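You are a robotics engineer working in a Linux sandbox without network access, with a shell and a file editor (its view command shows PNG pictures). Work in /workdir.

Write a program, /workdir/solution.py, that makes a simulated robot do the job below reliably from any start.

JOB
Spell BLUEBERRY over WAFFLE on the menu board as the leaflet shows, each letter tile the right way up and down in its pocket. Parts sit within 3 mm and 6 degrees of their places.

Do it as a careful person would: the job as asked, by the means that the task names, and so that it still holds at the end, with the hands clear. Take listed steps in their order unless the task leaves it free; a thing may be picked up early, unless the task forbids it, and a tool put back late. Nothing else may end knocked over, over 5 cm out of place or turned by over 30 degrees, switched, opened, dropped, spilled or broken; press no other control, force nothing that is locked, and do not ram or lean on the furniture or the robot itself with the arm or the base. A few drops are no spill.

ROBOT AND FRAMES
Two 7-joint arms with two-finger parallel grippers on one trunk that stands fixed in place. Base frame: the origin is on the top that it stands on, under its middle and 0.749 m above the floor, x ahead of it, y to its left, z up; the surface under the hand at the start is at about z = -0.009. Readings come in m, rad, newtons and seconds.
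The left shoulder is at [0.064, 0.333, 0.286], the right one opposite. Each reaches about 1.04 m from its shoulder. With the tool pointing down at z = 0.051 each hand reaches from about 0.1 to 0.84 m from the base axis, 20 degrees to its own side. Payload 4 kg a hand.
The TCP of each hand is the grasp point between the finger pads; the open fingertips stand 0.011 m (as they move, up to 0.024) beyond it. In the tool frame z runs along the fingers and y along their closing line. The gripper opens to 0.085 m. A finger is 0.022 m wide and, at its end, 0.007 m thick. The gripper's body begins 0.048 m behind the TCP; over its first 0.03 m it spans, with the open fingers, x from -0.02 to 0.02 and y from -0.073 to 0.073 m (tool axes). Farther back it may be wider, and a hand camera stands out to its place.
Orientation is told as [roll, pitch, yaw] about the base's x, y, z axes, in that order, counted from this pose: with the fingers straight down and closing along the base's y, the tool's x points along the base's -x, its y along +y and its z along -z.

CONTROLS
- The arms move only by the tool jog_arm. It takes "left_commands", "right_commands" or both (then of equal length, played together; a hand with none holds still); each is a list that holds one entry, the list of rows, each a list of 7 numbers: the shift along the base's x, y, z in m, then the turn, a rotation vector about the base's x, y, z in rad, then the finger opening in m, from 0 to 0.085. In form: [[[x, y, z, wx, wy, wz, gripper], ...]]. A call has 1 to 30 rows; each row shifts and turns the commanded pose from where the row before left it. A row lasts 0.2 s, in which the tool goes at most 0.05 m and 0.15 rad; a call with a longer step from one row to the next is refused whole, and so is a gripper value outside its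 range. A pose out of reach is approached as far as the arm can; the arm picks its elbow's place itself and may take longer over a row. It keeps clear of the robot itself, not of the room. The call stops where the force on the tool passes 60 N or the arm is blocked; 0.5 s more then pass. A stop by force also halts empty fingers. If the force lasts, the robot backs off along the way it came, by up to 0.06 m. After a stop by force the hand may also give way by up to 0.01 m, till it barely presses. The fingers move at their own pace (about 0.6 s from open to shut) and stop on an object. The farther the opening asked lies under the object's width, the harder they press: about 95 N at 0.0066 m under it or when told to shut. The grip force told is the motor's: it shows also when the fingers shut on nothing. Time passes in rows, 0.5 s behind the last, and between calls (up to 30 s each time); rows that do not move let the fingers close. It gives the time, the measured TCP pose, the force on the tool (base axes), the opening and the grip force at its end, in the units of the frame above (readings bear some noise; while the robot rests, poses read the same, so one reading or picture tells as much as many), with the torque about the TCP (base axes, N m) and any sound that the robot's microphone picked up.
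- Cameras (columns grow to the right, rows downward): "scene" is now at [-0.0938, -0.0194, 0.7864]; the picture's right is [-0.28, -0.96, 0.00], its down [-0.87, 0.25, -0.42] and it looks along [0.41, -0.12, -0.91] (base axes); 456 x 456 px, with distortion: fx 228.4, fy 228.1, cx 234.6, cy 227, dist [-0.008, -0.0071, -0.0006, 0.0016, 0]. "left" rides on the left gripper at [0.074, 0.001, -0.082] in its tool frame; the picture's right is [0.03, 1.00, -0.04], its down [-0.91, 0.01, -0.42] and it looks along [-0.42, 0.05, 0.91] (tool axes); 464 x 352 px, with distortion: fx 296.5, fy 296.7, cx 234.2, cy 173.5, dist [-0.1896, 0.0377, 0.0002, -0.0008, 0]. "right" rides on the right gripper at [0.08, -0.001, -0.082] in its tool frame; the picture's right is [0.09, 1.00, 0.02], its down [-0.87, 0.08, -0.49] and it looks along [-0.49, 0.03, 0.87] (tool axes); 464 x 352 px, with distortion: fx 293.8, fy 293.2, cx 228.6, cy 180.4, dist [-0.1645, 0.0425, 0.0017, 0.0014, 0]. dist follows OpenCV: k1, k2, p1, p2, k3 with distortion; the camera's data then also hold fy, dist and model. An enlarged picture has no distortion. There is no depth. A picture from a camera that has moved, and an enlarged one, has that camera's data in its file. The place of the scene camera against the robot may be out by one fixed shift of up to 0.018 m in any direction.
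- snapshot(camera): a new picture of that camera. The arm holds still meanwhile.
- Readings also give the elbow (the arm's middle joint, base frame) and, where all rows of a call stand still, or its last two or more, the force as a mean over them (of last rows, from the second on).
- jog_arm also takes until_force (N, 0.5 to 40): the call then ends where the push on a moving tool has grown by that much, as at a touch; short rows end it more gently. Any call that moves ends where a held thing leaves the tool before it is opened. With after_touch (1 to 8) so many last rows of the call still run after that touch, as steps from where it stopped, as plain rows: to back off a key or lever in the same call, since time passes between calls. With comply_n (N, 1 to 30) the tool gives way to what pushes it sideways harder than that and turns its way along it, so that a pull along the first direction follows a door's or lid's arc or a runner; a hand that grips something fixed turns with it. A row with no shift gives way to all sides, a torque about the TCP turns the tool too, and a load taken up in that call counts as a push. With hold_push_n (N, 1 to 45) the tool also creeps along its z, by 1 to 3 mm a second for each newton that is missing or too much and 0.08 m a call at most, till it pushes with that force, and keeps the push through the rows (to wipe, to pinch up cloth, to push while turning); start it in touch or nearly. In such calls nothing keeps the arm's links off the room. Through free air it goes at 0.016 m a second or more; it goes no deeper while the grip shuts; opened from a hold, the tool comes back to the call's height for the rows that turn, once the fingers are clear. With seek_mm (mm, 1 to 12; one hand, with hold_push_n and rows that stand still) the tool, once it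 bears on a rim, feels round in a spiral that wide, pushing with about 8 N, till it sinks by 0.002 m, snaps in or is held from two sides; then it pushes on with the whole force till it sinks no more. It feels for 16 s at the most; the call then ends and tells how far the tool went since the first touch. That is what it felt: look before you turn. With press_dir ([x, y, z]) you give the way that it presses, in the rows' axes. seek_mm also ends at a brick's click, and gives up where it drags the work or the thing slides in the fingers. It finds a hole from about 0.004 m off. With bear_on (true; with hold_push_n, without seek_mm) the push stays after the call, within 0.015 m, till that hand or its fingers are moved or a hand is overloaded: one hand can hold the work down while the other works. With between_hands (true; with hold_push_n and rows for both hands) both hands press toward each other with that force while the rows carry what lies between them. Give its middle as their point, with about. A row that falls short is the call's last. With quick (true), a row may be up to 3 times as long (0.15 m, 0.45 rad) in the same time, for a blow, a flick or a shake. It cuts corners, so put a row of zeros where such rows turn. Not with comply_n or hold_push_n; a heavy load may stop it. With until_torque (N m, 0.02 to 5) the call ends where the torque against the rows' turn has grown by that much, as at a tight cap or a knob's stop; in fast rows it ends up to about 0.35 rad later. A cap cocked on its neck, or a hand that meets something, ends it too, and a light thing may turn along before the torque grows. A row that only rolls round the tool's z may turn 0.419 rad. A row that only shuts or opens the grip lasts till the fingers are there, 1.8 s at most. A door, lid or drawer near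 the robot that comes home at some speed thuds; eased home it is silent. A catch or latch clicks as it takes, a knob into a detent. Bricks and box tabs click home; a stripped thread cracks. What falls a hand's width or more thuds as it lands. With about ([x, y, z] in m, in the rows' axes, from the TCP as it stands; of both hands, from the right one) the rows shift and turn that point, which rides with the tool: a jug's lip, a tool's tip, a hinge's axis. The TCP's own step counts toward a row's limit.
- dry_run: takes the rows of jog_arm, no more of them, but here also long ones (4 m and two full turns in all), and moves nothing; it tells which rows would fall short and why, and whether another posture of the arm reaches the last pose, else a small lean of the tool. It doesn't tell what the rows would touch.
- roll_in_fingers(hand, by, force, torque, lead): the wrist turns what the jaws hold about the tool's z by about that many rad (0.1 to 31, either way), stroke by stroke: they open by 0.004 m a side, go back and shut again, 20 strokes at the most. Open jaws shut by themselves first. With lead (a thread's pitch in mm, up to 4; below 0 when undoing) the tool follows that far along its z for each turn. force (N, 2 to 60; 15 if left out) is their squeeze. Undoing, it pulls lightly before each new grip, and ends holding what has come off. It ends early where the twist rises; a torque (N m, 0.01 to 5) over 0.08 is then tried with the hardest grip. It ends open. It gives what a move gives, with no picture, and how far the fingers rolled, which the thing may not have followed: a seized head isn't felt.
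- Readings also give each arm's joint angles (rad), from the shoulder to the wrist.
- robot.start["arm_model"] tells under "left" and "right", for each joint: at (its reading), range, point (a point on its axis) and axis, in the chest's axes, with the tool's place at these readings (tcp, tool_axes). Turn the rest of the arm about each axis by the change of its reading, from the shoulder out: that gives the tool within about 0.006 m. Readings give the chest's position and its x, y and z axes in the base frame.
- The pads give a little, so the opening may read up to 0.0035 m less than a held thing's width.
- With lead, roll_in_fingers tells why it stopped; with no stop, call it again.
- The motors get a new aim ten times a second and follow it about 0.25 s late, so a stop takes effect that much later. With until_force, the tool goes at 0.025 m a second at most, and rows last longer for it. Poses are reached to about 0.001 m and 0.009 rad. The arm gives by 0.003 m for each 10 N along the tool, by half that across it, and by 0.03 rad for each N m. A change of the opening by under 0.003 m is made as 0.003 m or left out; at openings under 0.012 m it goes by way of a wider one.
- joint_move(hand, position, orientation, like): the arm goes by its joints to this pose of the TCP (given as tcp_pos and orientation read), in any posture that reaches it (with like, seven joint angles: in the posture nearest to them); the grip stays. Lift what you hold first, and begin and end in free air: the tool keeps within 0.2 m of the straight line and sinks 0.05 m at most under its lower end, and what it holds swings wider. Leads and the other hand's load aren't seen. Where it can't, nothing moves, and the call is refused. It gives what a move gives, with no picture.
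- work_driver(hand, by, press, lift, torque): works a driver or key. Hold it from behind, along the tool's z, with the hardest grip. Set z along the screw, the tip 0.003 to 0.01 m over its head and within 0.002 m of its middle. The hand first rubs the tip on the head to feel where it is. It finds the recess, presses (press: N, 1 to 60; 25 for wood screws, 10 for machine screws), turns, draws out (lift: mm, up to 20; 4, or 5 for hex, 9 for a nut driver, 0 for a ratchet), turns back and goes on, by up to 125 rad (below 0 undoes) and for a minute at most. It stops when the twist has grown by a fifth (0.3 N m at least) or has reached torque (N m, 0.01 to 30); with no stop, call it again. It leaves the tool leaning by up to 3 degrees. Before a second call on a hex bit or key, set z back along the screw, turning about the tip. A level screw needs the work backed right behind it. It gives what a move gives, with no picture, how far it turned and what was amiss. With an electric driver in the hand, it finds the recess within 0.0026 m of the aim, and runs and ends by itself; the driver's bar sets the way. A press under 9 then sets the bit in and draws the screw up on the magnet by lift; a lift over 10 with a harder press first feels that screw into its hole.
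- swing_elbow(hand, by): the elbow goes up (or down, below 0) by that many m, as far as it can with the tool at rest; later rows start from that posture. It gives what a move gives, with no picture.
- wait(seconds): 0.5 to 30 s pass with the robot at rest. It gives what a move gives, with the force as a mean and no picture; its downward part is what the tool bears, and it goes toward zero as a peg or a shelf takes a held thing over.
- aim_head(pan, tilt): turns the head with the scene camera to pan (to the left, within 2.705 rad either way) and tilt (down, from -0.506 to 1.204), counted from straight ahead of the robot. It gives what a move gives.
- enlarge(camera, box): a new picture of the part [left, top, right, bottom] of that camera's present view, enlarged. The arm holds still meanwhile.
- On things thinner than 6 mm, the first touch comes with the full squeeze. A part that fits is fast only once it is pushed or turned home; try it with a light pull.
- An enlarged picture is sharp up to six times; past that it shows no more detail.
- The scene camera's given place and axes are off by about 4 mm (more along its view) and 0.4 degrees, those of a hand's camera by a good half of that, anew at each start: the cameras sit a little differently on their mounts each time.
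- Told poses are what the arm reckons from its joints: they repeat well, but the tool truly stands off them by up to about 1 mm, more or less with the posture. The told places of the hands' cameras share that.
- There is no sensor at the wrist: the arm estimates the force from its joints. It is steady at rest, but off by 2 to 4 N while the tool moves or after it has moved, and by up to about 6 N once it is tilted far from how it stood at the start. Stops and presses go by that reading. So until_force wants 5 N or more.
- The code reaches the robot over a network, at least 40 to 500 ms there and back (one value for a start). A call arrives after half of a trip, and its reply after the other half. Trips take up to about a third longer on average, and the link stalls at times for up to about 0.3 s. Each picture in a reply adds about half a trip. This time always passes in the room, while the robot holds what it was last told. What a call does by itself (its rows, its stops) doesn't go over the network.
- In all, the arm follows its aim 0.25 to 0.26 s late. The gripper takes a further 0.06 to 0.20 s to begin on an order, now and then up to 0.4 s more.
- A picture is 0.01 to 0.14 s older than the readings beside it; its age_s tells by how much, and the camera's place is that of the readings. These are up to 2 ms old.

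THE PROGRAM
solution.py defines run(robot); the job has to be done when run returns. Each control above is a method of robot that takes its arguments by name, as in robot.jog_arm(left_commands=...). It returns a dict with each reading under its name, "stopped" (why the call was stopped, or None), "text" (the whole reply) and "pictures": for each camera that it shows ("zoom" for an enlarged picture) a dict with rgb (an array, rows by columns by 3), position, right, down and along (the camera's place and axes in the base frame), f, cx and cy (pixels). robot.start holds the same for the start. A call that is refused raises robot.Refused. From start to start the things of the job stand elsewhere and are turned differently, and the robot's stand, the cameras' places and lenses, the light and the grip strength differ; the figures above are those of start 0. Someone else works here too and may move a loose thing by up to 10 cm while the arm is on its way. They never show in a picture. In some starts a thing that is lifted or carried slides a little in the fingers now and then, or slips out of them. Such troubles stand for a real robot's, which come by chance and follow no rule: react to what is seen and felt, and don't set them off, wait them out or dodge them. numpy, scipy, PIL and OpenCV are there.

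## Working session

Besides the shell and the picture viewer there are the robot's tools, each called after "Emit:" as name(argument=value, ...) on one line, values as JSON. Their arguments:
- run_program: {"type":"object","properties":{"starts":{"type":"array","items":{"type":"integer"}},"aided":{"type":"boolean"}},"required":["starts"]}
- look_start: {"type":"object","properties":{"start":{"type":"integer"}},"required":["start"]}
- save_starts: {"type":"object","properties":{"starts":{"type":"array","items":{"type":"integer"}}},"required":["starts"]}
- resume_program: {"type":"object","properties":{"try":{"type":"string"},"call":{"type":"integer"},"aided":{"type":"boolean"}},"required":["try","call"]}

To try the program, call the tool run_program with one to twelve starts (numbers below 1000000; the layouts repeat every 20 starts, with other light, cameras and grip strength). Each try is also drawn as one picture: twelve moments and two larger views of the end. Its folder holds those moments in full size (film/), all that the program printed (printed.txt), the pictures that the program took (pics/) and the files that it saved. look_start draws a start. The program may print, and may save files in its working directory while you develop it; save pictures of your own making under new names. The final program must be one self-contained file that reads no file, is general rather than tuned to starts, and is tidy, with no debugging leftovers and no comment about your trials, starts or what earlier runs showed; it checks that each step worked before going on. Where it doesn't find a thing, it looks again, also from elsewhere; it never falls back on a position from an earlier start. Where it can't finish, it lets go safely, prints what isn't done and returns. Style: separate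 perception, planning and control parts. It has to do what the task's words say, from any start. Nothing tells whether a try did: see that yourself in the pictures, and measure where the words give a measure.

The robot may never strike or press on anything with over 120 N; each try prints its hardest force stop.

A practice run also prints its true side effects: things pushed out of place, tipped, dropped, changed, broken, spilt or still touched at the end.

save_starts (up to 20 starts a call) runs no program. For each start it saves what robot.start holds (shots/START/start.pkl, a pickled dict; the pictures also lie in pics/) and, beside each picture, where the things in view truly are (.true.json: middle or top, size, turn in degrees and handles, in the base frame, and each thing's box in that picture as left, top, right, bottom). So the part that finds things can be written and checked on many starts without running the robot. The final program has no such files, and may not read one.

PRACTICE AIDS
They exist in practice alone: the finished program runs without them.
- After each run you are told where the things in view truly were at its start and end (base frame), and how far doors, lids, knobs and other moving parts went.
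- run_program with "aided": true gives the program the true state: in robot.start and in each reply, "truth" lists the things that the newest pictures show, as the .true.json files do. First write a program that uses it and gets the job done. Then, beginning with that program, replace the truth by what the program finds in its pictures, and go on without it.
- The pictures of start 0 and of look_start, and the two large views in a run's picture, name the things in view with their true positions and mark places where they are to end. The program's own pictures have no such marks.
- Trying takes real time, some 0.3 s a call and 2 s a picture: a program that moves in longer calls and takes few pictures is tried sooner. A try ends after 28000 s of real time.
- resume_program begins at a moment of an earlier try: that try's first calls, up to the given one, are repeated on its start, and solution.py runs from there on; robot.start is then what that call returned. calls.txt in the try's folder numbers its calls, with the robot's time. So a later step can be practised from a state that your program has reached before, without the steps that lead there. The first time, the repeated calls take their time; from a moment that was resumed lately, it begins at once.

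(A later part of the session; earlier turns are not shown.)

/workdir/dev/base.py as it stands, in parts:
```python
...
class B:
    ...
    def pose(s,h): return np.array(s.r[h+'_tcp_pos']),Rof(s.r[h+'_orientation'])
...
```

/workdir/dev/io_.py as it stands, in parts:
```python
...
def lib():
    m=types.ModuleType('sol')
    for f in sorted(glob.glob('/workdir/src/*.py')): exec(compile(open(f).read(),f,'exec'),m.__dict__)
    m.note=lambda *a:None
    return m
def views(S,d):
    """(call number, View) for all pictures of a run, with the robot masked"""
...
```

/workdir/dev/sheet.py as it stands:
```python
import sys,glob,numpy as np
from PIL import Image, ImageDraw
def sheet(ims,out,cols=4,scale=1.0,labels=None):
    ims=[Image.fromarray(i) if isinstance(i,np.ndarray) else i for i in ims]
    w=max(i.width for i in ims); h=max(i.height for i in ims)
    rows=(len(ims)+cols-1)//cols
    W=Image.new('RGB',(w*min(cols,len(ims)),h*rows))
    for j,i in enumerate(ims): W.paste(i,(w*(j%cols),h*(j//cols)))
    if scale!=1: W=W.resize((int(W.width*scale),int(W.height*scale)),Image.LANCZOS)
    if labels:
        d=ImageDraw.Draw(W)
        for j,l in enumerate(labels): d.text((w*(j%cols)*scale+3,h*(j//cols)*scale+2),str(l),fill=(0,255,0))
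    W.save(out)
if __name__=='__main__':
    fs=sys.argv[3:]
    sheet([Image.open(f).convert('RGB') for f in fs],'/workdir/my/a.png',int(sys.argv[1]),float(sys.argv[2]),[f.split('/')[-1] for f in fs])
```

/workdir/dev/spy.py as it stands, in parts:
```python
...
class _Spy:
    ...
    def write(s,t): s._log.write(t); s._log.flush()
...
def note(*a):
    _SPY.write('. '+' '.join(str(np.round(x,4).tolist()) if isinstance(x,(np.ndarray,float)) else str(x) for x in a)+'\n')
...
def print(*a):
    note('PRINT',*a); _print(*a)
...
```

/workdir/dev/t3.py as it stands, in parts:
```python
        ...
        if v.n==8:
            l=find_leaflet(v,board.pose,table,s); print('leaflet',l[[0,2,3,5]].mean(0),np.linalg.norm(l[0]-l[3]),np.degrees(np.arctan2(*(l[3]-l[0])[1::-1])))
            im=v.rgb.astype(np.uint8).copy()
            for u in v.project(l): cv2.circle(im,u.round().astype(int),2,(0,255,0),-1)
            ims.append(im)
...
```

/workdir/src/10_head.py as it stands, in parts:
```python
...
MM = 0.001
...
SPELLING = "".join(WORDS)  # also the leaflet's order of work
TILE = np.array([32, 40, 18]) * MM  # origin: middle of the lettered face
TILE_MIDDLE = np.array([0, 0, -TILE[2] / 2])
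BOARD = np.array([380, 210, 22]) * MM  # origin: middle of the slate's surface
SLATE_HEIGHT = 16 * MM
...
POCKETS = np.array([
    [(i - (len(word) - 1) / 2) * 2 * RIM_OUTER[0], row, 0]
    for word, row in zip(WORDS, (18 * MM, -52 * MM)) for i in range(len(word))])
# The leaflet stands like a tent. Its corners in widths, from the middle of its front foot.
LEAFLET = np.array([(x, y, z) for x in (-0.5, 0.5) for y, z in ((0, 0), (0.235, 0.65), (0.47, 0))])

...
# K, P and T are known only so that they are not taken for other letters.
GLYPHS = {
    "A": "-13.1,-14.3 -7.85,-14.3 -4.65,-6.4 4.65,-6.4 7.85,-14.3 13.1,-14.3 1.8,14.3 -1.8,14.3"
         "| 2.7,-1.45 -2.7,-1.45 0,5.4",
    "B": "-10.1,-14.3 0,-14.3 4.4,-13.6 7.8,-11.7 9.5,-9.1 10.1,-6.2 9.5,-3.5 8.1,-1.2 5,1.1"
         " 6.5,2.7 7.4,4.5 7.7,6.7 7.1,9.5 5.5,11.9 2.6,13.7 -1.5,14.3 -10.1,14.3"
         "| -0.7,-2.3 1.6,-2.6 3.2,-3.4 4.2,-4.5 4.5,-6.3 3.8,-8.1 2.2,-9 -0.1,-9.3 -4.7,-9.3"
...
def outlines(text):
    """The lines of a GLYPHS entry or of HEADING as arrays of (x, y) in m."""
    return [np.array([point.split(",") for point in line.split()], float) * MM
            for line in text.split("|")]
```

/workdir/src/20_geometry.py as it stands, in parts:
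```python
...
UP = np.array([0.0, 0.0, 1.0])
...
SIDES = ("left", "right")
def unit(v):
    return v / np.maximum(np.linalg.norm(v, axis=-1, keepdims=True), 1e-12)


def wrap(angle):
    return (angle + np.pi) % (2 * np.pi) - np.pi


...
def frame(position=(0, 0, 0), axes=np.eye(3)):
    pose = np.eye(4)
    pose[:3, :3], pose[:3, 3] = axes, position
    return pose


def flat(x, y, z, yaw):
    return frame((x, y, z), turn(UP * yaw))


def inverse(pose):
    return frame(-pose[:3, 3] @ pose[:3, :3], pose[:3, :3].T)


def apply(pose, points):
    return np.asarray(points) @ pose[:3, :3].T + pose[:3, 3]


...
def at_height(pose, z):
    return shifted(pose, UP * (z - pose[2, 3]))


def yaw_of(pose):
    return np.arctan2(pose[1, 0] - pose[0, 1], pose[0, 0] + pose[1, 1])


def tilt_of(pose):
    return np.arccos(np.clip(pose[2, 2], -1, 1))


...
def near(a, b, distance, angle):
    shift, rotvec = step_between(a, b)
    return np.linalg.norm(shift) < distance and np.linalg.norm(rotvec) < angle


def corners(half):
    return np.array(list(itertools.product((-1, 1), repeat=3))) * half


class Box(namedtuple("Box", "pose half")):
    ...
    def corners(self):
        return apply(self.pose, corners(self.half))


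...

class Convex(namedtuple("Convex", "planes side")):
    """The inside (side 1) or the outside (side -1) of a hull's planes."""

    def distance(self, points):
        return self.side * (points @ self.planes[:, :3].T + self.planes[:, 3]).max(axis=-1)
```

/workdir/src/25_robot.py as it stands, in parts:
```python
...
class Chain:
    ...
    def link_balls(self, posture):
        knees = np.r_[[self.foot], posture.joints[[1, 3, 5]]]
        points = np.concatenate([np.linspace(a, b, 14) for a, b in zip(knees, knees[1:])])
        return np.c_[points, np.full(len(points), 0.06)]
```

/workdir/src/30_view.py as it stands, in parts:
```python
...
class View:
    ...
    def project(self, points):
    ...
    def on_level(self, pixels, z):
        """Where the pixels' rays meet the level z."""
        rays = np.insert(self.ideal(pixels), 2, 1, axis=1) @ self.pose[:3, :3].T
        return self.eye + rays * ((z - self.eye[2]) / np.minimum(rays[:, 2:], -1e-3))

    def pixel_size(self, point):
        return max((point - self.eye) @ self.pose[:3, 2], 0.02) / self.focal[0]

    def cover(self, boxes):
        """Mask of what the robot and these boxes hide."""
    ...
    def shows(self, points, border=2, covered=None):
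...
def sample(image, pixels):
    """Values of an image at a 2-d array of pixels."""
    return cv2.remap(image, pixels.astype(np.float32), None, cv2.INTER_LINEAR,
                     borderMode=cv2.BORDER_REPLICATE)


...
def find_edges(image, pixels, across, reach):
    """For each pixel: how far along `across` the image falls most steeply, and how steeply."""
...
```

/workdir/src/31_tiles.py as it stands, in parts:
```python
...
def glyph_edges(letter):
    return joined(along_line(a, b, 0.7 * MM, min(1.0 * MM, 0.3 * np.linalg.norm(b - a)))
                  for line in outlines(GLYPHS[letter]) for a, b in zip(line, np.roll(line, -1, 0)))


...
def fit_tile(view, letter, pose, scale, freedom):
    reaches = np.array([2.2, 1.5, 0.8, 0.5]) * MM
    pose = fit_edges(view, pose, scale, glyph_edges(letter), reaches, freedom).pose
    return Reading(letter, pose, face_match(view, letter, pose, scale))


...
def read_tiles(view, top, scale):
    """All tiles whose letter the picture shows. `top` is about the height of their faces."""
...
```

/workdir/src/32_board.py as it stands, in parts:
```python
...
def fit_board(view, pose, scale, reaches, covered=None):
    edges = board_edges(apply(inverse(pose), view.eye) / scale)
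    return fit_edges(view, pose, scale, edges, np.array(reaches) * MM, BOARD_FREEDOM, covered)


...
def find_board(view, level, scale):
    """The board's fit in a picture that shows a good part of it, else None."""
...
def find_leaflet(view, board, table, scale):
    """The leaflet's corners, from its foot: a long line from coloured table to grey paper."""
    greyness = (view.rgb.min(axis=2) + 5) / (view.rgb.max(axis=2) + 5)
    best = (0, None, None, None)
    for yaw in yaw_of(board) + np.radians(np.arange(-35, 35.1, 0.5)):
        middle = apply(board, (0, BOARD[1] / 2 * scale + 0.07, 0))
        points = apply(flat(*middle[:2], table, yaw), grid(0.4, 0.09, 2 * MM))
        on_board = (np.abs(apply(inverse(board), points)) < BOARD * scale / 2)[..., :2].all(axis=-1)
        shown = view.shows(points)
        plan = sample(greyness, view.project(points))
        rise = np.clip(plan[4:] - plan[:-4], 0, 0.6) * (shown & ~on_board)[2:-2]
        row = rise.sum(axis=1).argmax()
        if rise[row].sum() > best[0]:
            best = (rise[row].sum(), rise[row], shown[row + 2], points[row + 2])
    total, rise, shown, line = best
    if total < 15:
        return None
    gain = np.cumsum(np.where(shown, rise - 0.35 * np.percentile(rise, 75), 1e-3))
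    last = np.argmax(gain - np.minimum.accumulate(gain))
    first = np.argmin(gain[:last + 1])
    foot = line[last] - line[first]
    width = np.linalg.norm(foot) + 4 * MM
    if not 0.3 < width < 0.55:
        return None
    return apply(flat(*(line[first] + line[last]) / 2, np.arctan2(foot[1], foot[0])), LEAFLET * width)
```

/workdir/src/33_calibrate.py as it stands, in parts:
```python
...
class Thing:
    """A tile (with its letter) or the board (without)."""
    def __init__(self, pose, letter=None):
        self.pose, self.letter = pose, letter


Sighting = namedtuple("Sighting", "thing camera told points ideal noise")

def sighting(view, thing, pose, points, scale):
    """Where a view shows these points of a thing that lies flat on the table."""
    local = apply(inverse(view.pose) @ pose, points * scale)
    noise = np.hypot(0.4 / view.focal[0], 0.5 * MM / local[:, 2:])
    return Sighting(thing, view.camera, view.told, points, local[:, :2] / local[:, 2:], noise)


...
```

View /workdir/my/a.png

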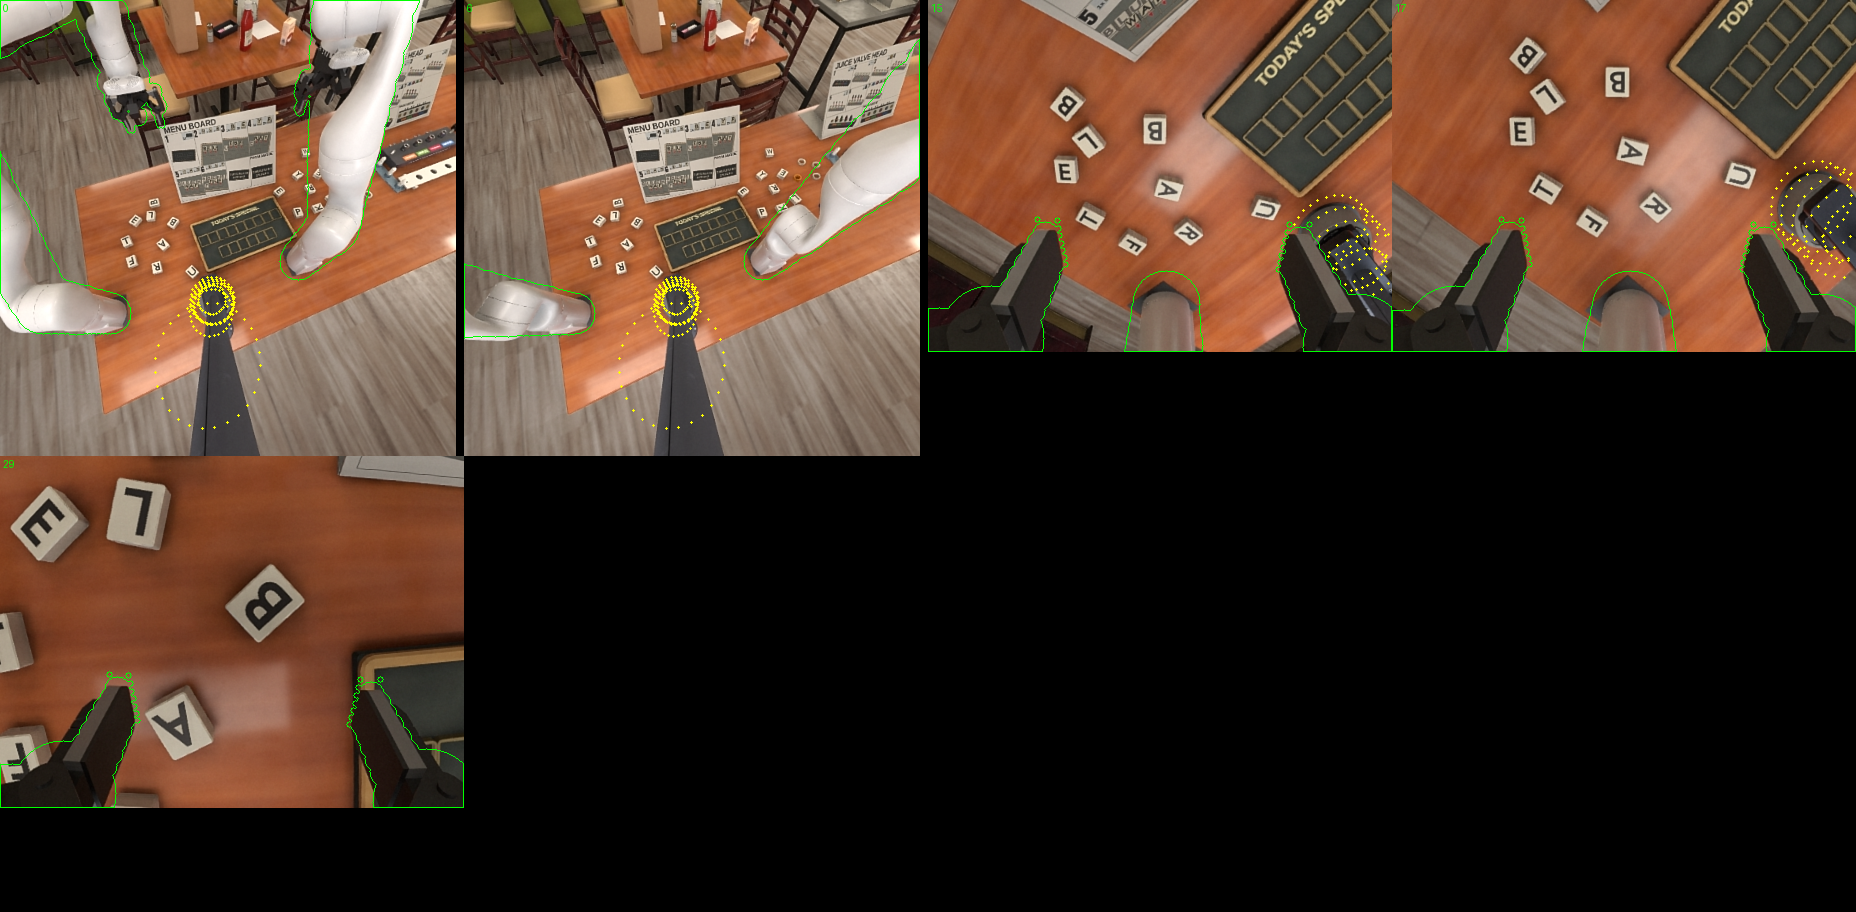

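```bash
cd /workdir && python3 - <<'E'
s=open('src/25_robot.py').read()
s=s.replace("np.full(len(points), 0.06)","np.full(len(points), 0.052)")
open('src/25_robot.py','w').write(s)
s=open('src/32_board.py').read()
s=s.replace("np.where(shown, rise - 0.35 * np.percentile(rise, 75), 1e-3))","rise - 0.35 * np.percentile(rise, 75))")
s=s.replace("    if not 0.3 < width < 0.55:","    if width < 0.3 or not shown[max(first - 4, 0):last + 5].all():")
open('src/32_board.py','w').write(s)
s=open('dev/t3.py').read()
s=s.replace("            l=find_leaflet(v,board.pose,table,s);","            l=find_leaflet(v,board.pose,table,s)\n            if l is None: print('hidden'); v.covered[:]=0; l=find_leaflet(v,board.pose,table,s)\n           ")
open('dev/t3.py','w').write(s)
E
cd dev && python3 t3.py ../runs/008_start2 ../runs/008_start19 ../runs/008_start15
```

```text
{'name': 'menu board', 'centre': [0.204, 0.531, 0.001], 'size': [0.367, 0.203, 0.021], 'yaw': -84.0, 'tilt': 0, 'foot_top_z': [-0.01, 0.012]} []
board 7 (np.int64(181), np.float64(0.8743961352657005))
8 179 0.86; hidden
leaflet [ 0.4694  0.4679 -0.005 ] 0.41599999999999987 -76.02293252953856
12 162 0.93; 15 668 0.8; 17 643 0.82; 21 345 0.86; 23 443 0.85; 25 172 0.85; 27 134 0.91; 33 69 0.92; 46 174 0.54; 52 156 0.65; calibrated 170 0.4352705300774639 [-0.0018  0.0046  0.0035  0.0032  0.0017 -0.0028 -0.     -0.0037 -0.0009 -0.0065 -0.0014 -0.0015  0.0013 -0.0003 -0.0017  0.0018 -0.001   0.0049 -0.0091  0.9682]
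0.200209379196167 -0.009073854552236875 0.9682348613420795 [0.2046 0.5306 0.0064] -84.19512841050452
18 [[-22.6   0.2  -0.4   0.1  -0.    0.3   0.5   0.1 -50.7   0.3   0.7   0.5   0.7   0.    0.8   1.1   1.4   0.9]
 [ 67.3  -1.1  -0.9  -1.3  -1.2  -1.5  -1.   -1.8  48.4  -0.   -0.3  -0.3  -0.4  -2.3  -0.8  -0.3  -0.5  -1.1]]
{'name': 'menu board', 'centre': [0.223, -0.165, 0.01], 'size': [0.36, 0.199, 0.021], 'yaw': -84.0, 'tilt': 0, 'foot_top_z': [0.0, 0.02]} [{'name': 'leaflet', 'centre': [0.503, -0.168, 0.129], 'size': [0.408, 0.187, 0.258], 'yaw': -91.0, 'tilt': 0, 'foot_top_z': [0.0, 0.258]}]
board 7 (np.int64(809), np.float64(0.9688622754491018))
8 785 0.95; leaflet [ 0.516  -0.1687 -0.005 ] 0.42200000000000004 -90.6652616917627
11 126 1.0; 12 295 0.98; 15 474 0.92; 17 372 0.95; 19 190 0.88; 23 248 0.86; 25 517 0.91; 33 80 0.87; 41 314 0.61; 43 189 0.56; 47 217 0.86; calibrated 170 0.41356243112965857 [-0.0027 -0.0027  0.0012 -0.0044  0.0022  0.01    0.0006 -0.0013 -0.0001  0.0035  0.003   0.0022  0.0005 -0.0008 -0.004  -0.0046  0.007  -0.0028 -0.0005  0.9484]
0.2680389881134033 -0.0004780841178780353 0.9484388883535075 [ 0.2221 -0.1657  0.0147] -83.78913809968242
18 [[ 2.  -0.3  0.1 -0.9 -0.1  0.5  0.4  0.3  0.6  0.3  0.5  0.2  0.  -0.5  0.2 -0.2  1.  -0.3]
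 [81.4 -1.6 -1.3 -0.9 -0.3 -0.2 -0.6 -0.5 -0.6 -0.7 -1.1 -1.2 -1.3 -1.  -0.1  0.1 -0.8 -1.7]]
{'name': 'menu board', 'centre': [0.293, 0.231, 0.006], 'size': [0.41, 0.226, 0.024], 'yaw': -87.0, 'tilt': 0, 'foot_top_z': [-0.005, 0.018]} [{'name': 'leaflet', 'centre': [0.543, 0.272, 0.129], 'size': [0.427, 0.196, 0.269], 'yaw': -89.0, 'tilt': 0, 'foot_top_z': [-0.005, 0.264]}]
board 7 (np.int64(773), np.float64(0.925748502994012))
8 770 0.91; leaflet [ 0.5599  0.2813 -0.005 ] 0.4399999999999999 -89.39628674908649
10 89 0.99; 12 72 0.95; 13 367 0.92; 15 397 0.86; 17 330 0.83; 23 306 0.87; 41 113 0.34; 43 83 0.52; 45 286 0.77; 47 113 0.91; 51 116 0.51; calibrated 187 0.38240956250728486 [ 0.0025  0.0061  0.0035 -0.0016  0.002  -0.0074 -0.0005  0.0017 -0.0038 -0.0047  0.0015 -0.0012  0.0004 -0.0004 -0.0016  0.0024  0.0044  0.0014 -0.0052  1.0784]
0.24094200134277344 -0.005242056382489962 1.0784170794692862 [0.2932 0.2299 0.012 ] -87.08940045627047
18 [[ 0.6  1.2  1.2  0.7  1.9  0.9  0.7  1.4  0.7  1.1  0.5  0.7  0.7  0.9  0.8  1.   0.6  0.6]
 [-0.1 -1.2 -0.9 -0.4 -0.1  0.1 -0.6 -0.4 -0.4 -1.1 -0.   0.  -0.3 -0.7  0.2 -0.4 -0.2 -0.5]]
```

View /workdir/my/a.png

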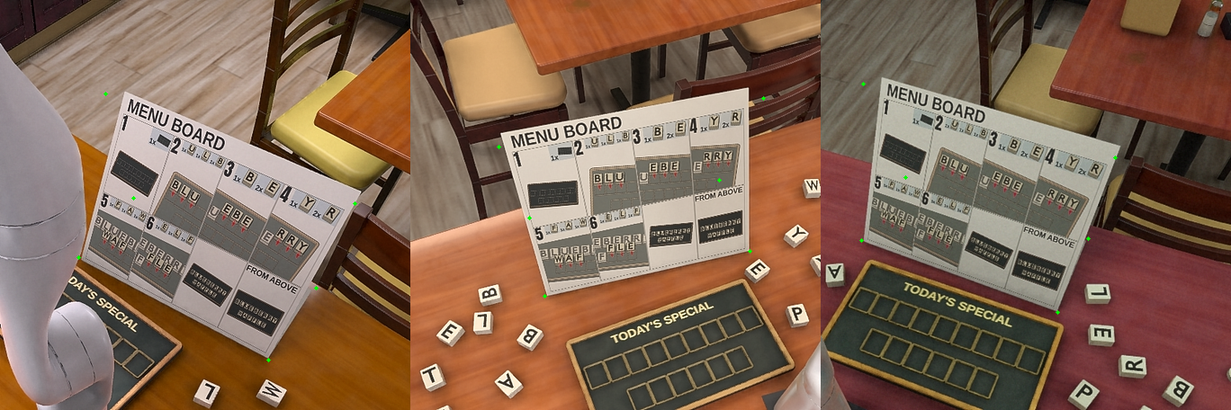

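```bash
cd /workdir/dev && cat > /tmp/v.py <<'E'
import sys; sys.path.insert(0,'/workdir/dev')
from io_ import *
from sheet import sheet
S=lib(); ims=[]
for d,c,sz,yaw,tb,px in (('19',(.503,-.168),(.408,.187,.258),-91,0,[(501-410,133),(748-410,88),(548-410,295),(749-410,250)]),('15',(.543,.272),(.427,.196,.269),-89,-.005,[(882-821,78),(1120-821,143),(864-821,241),(1058-821,310)])):
    C,V=views(S,'/workdir/runs/008_start'+d); fx,t,s,B,_=pickle.load(open('/workdir/runs/008_start%s/cal.pkl'%d,'rb'))
    v=[v for v in V if v.n==8][0]; v.pose=v.told@fx['scene']; L=S.inverse(S.flat(*c,tb,np.radians(yaw))); px=np.array(px)/.9
    print(S.apply(L,v.on_level(px[:2],tb+sz[2])),S.apply(L,v.on_level(px[2:],tb)),np.array(sz)/2)
    print(S.apply(L,S.find_leaflet(v,B,t,s)))
    for v in V:
        if v.camera!='scene' and v.shows(S.apply(S.inverse(L),np.array([[.2,0,.05],[-.2,0,.05]]))).any(): ims.append(v.rgb.astype(np.uint8))
sheet(ims[:4],'/workdir/my/a.png',4,.9)
E
python3 /tmp/v.py
```

```text
[[-0.2015  0.0526  0.258 ]
 [ 0.205   0.0509  0.258 ]] [[-0.2007 -0.0897  0.    ]
 [ 0.2091 -0.0898  0.    ]] [0.204  0.0935 0.129 ]
[[-0.2083 -0.088  -0.0005]
 [-0.207   0.0102  0.2712]
 [-0.2056  0.1084 -0.0005]
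 [ 0.2096 -0.0938 -0.0005]
 [ 0.211   0.0044  0.2712]
 [ 0.2123  0.1026 -0.0005]]
[[-0.2117  0.0528  0.269 ]
 [ 0.2107  0.0639  0.269 ]] [[-0.2144 -0.0936 -0.    ]
 [ 0.215  -0.0885 -0.    ]] [0.2135 0.098  0.1345]
[[-0.2202 -0.0952 -0.0002]
 [-0.2209  0.0073  0.2832]
 [-0.2217  0.1098 -0.0002]
 [ 0.2158 -0.092  -0.0002]
 [ 0.215   0.0104  0.2832]
 [ 0.2143  0.1129 -0.0002]]
```

View /workdir/my/a.png

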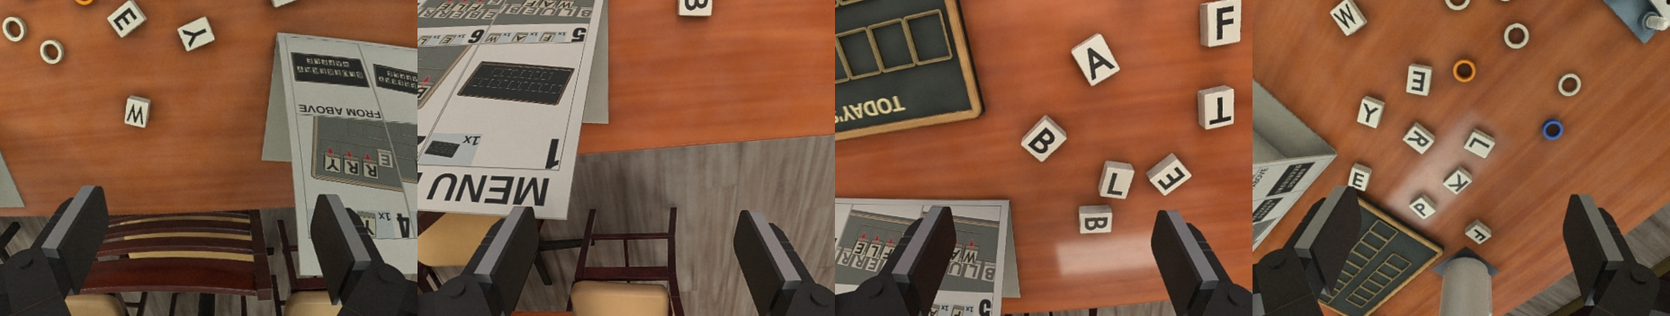

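```bash
cd /workdir && python3 - <<'E'
s=open('src/10_head.py').read()
s=s.replace("((0, 0), (0.235, 0.65), (0.47, 0))","((0, 0), (0.36, 0.635), (0.46, 0))")
open('src/10_head.py','w').write(s)
s=open('src/32_board.py').read()
s=s.replace("np.linalg.norm(foot) + 4 * MM","np.linalg.norm(foot)")
open('src/32_board.py','w').write(s)
E
cat > dev/t4.py <<'E'
from io_ import *
import sys,collections
S=lib(); globals().update({k:v for k,v in S.__dict__.items() if not k.startswith('__')})
R=collections.defaultdict(list)
for d in sys.argv[1:]:
    C,V=views(S,d); fx,tb,s,B,T=pickle.load(open(d+'/cal.pkl','rb'))
    for v in V[3:]:
        v.pose=v.told@fx[v.camera]
        for l,P in T:
            if v.pixel_size(P[:3,3])>1.05e-3 or not v.shows(apply(P,corners([.016,.02,0]))).all(): continue
            r=fit_tile(v,l,P,s,LYING)
            if r.match<.93: continue
            pts,dark=glyph_edges(l); pts=pts*s; px=v.project(apply(r.pose,pts))
            M=np.stack([v.project(apply(r.pose,pts+e))-px for e in np.eye(3)*1e-5],2)/1e-5
            al=np.einsum('nij,nj->ni',M,np.cross(dark,UP)); ac=unit(al[:,::-1]*[1,-1]); ac*=np.sign(np.einsum('ni,nij,nj->n',ac,M,dark))[:,None]
            sl=np.einsum('ni,nij->nj',ac,M); off,st=find_edges(v.grey,px,ac,np.full(len(px),1.5)); ok=st>.2*np.median(st)
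            J=np.c_[sl[:,:2],np.cross(pts,sl)[:,2],sl[:,:2]*pts[:,:2],np.ones(len(px))]
            x=np.linalg.lstsq(J[ok],off[ok],rcond=None)[0]
            f=fit_tile(v,l,P,s,FREE)
            R[l].append([x[3]*100,x[4]*100,x[5],np.std((off-J@x)[ok]),(f.pose[2,3]-P[2,3])/(v.eye[2]-P[2,3])*100,np.degrees(tilt_of(f.pose))])
for l in sorted(R): a=np.array(R[l]); print(l,len(a),np.median(a,0).round(2),a.std(0).round(2))
E
cd dev && python3 t4.py ../runs/008_start2 ../runs/008_start19 ../runs/008_start15
```

```text
A 18 [1.04 2.   0.21 0.11 1.48 1.68] [0.38 0.37 0.08 0.02 0.58 2.76]
B 45 [0.25 0.76 0.14 0.1  0.21 1.26] [0.74 0.42 0.13 0.03 0.51 0.8 ]
E 23 [-0.04  0.47  0.08  0.09  0.12  1.2 ] [1.08 0.22 0.08 0.02 0.79 0.91]
F 19 [-0.17  0.63  0.1   0.07 -0.    1.57] [1.38 0.44 0.09 0.01 0.63 0.52]
K 26 [1.63 1.84 0.27 0.17 1.23 0.96] [1.34 1.4  0.19 0.04 1.06 2.29]
L 31 [2.28 1.12 0.21 0.08 1.47 1.68] [1.35 0.7  0.16 0.02 1.03 1.97]
P 19 [0.97 0.13 0.17 0.1  0.19 1.28] [0.93 0.75 0.11 0.02 0.86 1.24]
R 19 [0.78 1.26 0.16 0.11 0.81 1.09] [0.66 0.69 0.13 0.02 0.6  0.59]
T 13 [0.31 0.63 0.08 0.1  0.16 1.14] [0.74 0.48 0.05 0.01 0.61 1.13]
U 15 [0.79 0.79 0.14 0.09 0.83 0.81] [0.31 0.44 0.08 0.01 0.29 0.46]
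W 12 [0.98 0.95 0.09 0.16 1.07 2.18] [0.49 0.53 0.08 0.03 0.91 1.11]
Y 10 [2.9  1.26 0.21 0.12 2.37 2.79] [1.39 0.56 0.07 0.03 1.61 2.12]
```

```bash
cd /workdir && cat > dev/setglyphs.py <<'E'
import re,textwrap,numpy as np
def write(G):
    """G: letter -> list of arrays in mm"""
    out='GLYPHS = {\n'
    f=lambda v:('%.1f'%v).rstrip('0').rstrip('.').replace('-0','0') if abs(v)<.05 else ('%.1f'%v).removesuffix('.0')
    for l in sorted(G):
        lines=[]
        for j,line in enumerate(G[l]):
            t=textwrap.wrap(' '.join('%s,%s'%(f(x) or '0',f(y) or '0') for x,y in line),86,break_on_hyphens=False)
            lines+=[('| ' if j else '')+t[0]]+[' '+u for u in t[1:]]
        out+='    "%s": '%l+'\n         '.join('"%s"'%u for u in lines)+',\n'
    s=open('/workdir/src/10_head.py').read()
    open('/workdir/src/10_head.py','w').write(re.sub(r'GLYPHS = \{\n.*?\n\}\n',lambda m:out+'}\n',s,flags=re.S))
E
cp src/10_head.py dev/10_head_orig.txt
cd dev && python3 - <<'E'
from io_ import *
import setglyphs
S=lib()
k=dict(A=(1.04,2),B=(.25,.76),E=(0,.5),F=(0,.6),K=(1.6,1.5),L=(1.8,1),P=(.9,.4),R=(.8,1.1),T=(.3,.6),U=(.8,.8),W=(1,.95),Y=(2.5,1.2))
setglyphs.write({l:[o*1e3*(1+np.array(k[l])/100) for o in S.outlines(S.GLYPHS[l])] for l in k})
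E
cd .. && cat > src/34_world.py <<'E'
# =============================================================================
# Perception: the map
# =============================================================================

CLOSE = 0.8 * MM  # the pixel size up to which a picture tells how a tile sits


class World:
    """What is known about the table top."""

    def __init__(self):
        self.fixes = {camera: np.eye(4) for camera in ("scene",) + SIDES}
        self.table, self.scale = 0.0, 1.0
        self.doubt = 0.03  # how far off all places may be until the cameras are calibrated
        self.board = self.leaflet = None
        self.tiles = []
        self.sightings = []
        self.places = []  # where things of the job were seen: nothing tall stands among them
        self.bare = np.zeros(PLAN_GRID.shape[:2], bool)

    # ---- questions

    def pocket(self, number):
        """The pose of a tile that is down in this pocket."""
        return self.board.pose @ frame((POCKETS[number] + TILE[2] * UP) * self.scale)

    def seated(self, number):
        return next((tile for tile in self.tiles if tile.pocket == number), None)

    def loose(self, letter):
        return [tile for tile in self.tiles if tile.letter == letter and tile.pocket is None]

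    def missing(self):
        """The letters that are needed and not on the map."""
        return Counter(SPELLING) - Counter(tile.letter for tile in self.tiles)

    def tile_box(self, pose):
        return Box(pose @ frame(TILE_MIDDLE * self.scale), TILE * self.scale / 2)

    def board_box(self):
        return Box(at_height(self.board.pose, self.level(BOARD[2] / 2)), BOARD * self.scale / 2)

    def level(self, height):
        return self.table + height * self.scale

    def over_board(self, place):
        return (np.abs(apply(inverse(self.board.pose), place)) < BOARD * self.scale / 2)[:2].all()

    def behind_leaflet(self, view, place):
        return self.leaflet and self.leaflet.distance(np.linspace(view.eye, place, 200)).min() < 0

    # ---- board and leaflet

    def search_board(self, view):
        """Look for the board in the whole picture; true if it is there."""
        fit = find_board(view, self.level(SLATE_HEIGHT), self.scale)
        if fit and not self.board:
            self.scale *= (view.eye[2] - self.level(SLATE_HEIGHT)) / (view.eye[2] - fit.pose[2, 3])
            self.board = Thing(fit.pose)
        if fit:
            self.move_board(self.lowered(view, fit.pose, SLATE_HEIGHT))
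        return bool(fit)

    def track_board(self, view, held=()):
        """Bring the board's pose up to date; true if the picture bears it out."""
        covered = view.cover(map(self.tile_box, [tile.pose for tile in self.tiles] + list(held)))
        reaches = (8, 6, 4, 2.5, 1.5, 1) if self.doubt else (4, 2.5, 1.5, 1, 0.7)
        fit = fit_board(view, self.board.pose, self.scale, reaches, covered)
        note("board fit", fit.met.sum(), fit.met.mean())
        if fit.met.sum() < 50 or fit.met.mean() < 0.7 or tilt_of(fit.pose) > 0.05:
            return False
        met = fit.points[fit.met]
        if len(met) > 150:
            self.sightings.append(sighting(view, self.board, fit.pose, met[::25], self.scale))
        if view.camera in SIDES and (len(met) > 150 or held):
            middle = frame(met.mean(axis=0) * [1, 1, 0] * self.scale)
            self.move_board(self.lowered(view, fit.pose @ middle, SLATE_HEIGHT) @ inverse(middle))
        return True

    def move_board(self, pose):
        note("board", (pose[:3, 3] - self.board.pose[:3, 3]) / MM, np.degrees(yaw_of(pose)))
        self.board.pose = pose
        self.places.extend(self.board_box().corners())
        for tile in self.tiles:
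            if tile.pocket is not None:
                tile.pose = self.pocket(tile.pocket)

    def search_leaflet(self, view):
        points = find_leaflet(view, self.board.pose, self.table, self.scale)
        if points is not None:
            self.leaflet = Convex(ConvexHull(points).equations)
        return points is not None

    # ---- tiles

    def lowered(self, view, pose, height):
        """The flat pose at this height over the table that lies on the same line of sight."""
        return flat(*view.on_level(view.project(pose[:3, 3]), self.level(height))[0], yaw_of(pose))

    def settled(self, view, reading):
        """A reading's pose, set onto the table or the slate if it lies there; None if no tile."""
        place = reading.pose[:3, 3]
        pixel = view.pixel_size(place)
        leeway = 1.5 * MM + self.doubt + 20 * pixel * np.linalg.norm(place - view.eye)
        if self.behind_leaflet(view, place):
            return None
        for on_board in (False, True):
            pose = self.lowered(view, reading.pose, TILE[2] + on_board * SLATE_HEIGHT)
            if self.over_board(pose[:3, 3]) == on_board and abs(pose[2, 3] - place[2]) < leeway:
                lying = fit_tile(view, reading.letter, pose, self.scale, LYING)
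                if lying.match > reading.match - 0.02:
                    return lying.pose
        if pixel < 2 * CLOSE and reading.match > 0.9 and 0.01 < place[2] - self.table < 0.07:
            return reading.pose
        return None

    def see_tiles(self, view):
        """Enter the tiles that the picture shows, and drop those that it should show and doesn't."""
        seen = []
        for reading in read_tiles(view, self.level(TILE[2] + SLATE_HEIGHT / 2), self.scale):
            pose = self.settled(view, reading)
            if pose is not None:
                seen.append(self.enter(view, reading.letter, pose))
        gone = [tile for tile in self.tiles if tile not in seen and (
            self.in_plain_view(view, tile.pose)
            or any(near(tile.pose, other.pose, 0.015, 4) for other in seen))]
        note("tiles", "".join(tile.letter for tile in seen), "gone", "".join(tile.letter for tile in gone))
        self.tiles = [tile for tile in self.tiles if tile not in gone]
        return seen

    def enter(self, view, letter, pose):
        pixel = view.pixel_size(pose[:3, 3]) + (view.camera == "scene") * CLOSE
        tile = next((tile for tile in self.tiles if tile.letter == letter
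                     and near(tile.pose, pose, max(0.018, self.doubt), 0.3)), None)
        if tile is None:
            tile = Thing(pose, letter)
            self.tiles.append(tile)
            self.places.append(pose[:3, 3])
            note("new tile", letter, pose[:3, 3], np.degrees(yaw_of(pose)), np.degrees(tilt_of(pose)))
        if pixel < max(tile.pixel, CLOSE) or not near(tile.pose, pose, 3 * MM + 3 * pixel, 0.15):
            tile.pose, tile.pixel = pose, pixel
            tile.pocket = next((number for number, wanted in enumerate(SPELLING) if wanted == letter
                                and near(pose, self.pocket(number), 1.5 * MM + pixel, 0.06)), None)
        if abs(pose[2, 3] - self.level(TILE[2])) < 0.1 * MM:
            points = np.array([[-4, -4, 0], [4, 4, 0]]) * MM
            self.sightings.append(sighting(view, tile, pose, points, self.scale))
        return tile

    def in_plain_view(self, view, pose):
        place = pose[:3, 3]
        return (view.camera in SIDES and view.pixel_size(place) < 1.5 * CLOSE
                and unit(view.eye - place) @ pose[:3, 2] > 0.65
                and view.shows(apply(pose, FACE_GRID * self.scale), 8).all()
                and not self.behind_leaflet(view, place))

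    def held_tile(self, view, letter, expected):
        """The pose of the tile between the fingers, or None."""
        fits = [fit_tile(view, letter, expected, self.scale, FREE)]
        if fits[0].match < 0.93:
            fits += [fit_tile(view, letter, reading.pose, self.scale, FREE)
                     for reading in read_tiles(view, expected[2, 3], self.scale)
                     if reading.letter == letter and near(reading.pose, expected, 0.02, 1)]
        best = max(fits, key=lambda fit: fit.match)
        note("held match", best.match)
        return best.pose if best.match > 0.85 else None

    # ---- table and cameras

    def see_table(self, view):
        """Note where the picture shows nothing but the even, coloured table top."""
        points = PLAN_GRID + self.table * UP
        plan = cv2.GaussianBlur(sample(view.rgb, view.project(points)), (0, 0), 0.7) + 5
        contrast = np.abs(plan - cv2.GaussianBlur(plan, (0, 0), 4)).max(axis=2) / plan.max(axis=2)
        bare = (contrast < 0.1) & (plan.min(axis=2) < 0.6 * plan.max(axis=2))
        self.bare = np.where(view.shows(points, 12), bare, self.bare)

    def calibrate(self):
        self.fixes, self.table, self.scale, poses = calibrate(self.sightings, self.table, self.scale)
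        for thing, pose in poses.items():
            thing.pose = pose


E
python3 - <<'E'
s=open('/workdir/src/33_calibrate.py').read()
s=s.replace('''        self.pose, self.letter = pose, letter
''','''        self.pose, self.letter = pose, letter
        self.pixel = np.inf  # the pixel size of the picture that gave the pose
        self.pocket = None  # the number of its own pocket, once it is seen to sit there
''')
open('/workdir/src/33_calibrate.py','w').write(s)
s=open('/workdir/src/20_geometry.py').read()
s=s[:s.index('class Convex')]+'''class Convex(namedtuple("Convex", "planes")):
    def distance(self, points):
        return (points @ self.planes[:, :3].T + self.planes[:, 3]).max(axis=-1)


'''
open('/workdir/src/20_geometry.py','w').write(s)
E
cat > dev/truths.py <<'E'
import json,glob,numpy as np
def truth(i):
    T={}
    for d in glob.glob('/workdir/shots/*'):
        if int(d.split('/')[-1])%20==i%20:
            for f in glob.glob(d+'/pics/*.true.json'):
                J=json.load(open(f))
                for t in (J if isinstance(J,list) else J['things']):
                    if 'centre' in t: T[(t['name'],tuple(np.round(t['centre'][:2],2)))]=t
    out=[]
    for t in T.values():
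        if not any(u['name']==t['name'] and np.linalg.norm(np.subtract(u['centre'],t['centre']))<.01 for u in out): out.append(t)
    return out
E
cd dev && python3 - <<'E'
from io_ import *
from truths import truth
S=lib()
for i in range(20):
    T=truth(i); tiles=[t for t in T if 'tile' in t['name']]; b=[t for t in T if t['name']=='menu board']
    P=np.array([t['centre'][:2] for t in tiles]); H=S.ConvexHull(P).equations
    o=[]
    for t in T:
        if 'tile' in t['name'] or t['name']=='menu board' or 'size' not in t: continue
        if t['foot_top_z'][1]<.02: continue
        g=np.array([[x,y,0] for x in np.linspace(-.5,.5,11) for y in np.linspace(-.5,.5,11)])*t['size']
        c=S.apply(S.flat(*t['centre'],np.radians(t.get('yaw',0))),g)[:,:2]; d=(c@H[:,:2].T+H[:,2]).max(1).min()
        if d<.2: o.append('%s d%.2f h%.2f'%(t['name'],d,t['foot_top_z'][1]))
    print(i,len(tiles),len(b),o[:6])
E
```

```text
0 15 1 ['leaflet d-0.02 h0.28']
1 16 1 []
2 15 1 ['leaflet d-0.06 h0.24']
3 15 1 []
4 15 1 ['leaflet d-0.08 h0.28']
5 15 1 []
6 14 1 ['leaflet d-0.02 h0.25']
7 15 1 []
8 15 1 []
9 15 1 []
10 15 1 []
11 15 1 []
12 15 1 []
13 14 1 []
14 15 1 []
15 15 1 ['leaflet d-0.05 h0.26']
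16 14 1 ['leaflet d-0.05 h0.27']
17 14 1 []
18 14 1 ['leaflet d-0.02 h0.25']
19 13 1 ['leaflet d-0.09 h0.26']
```

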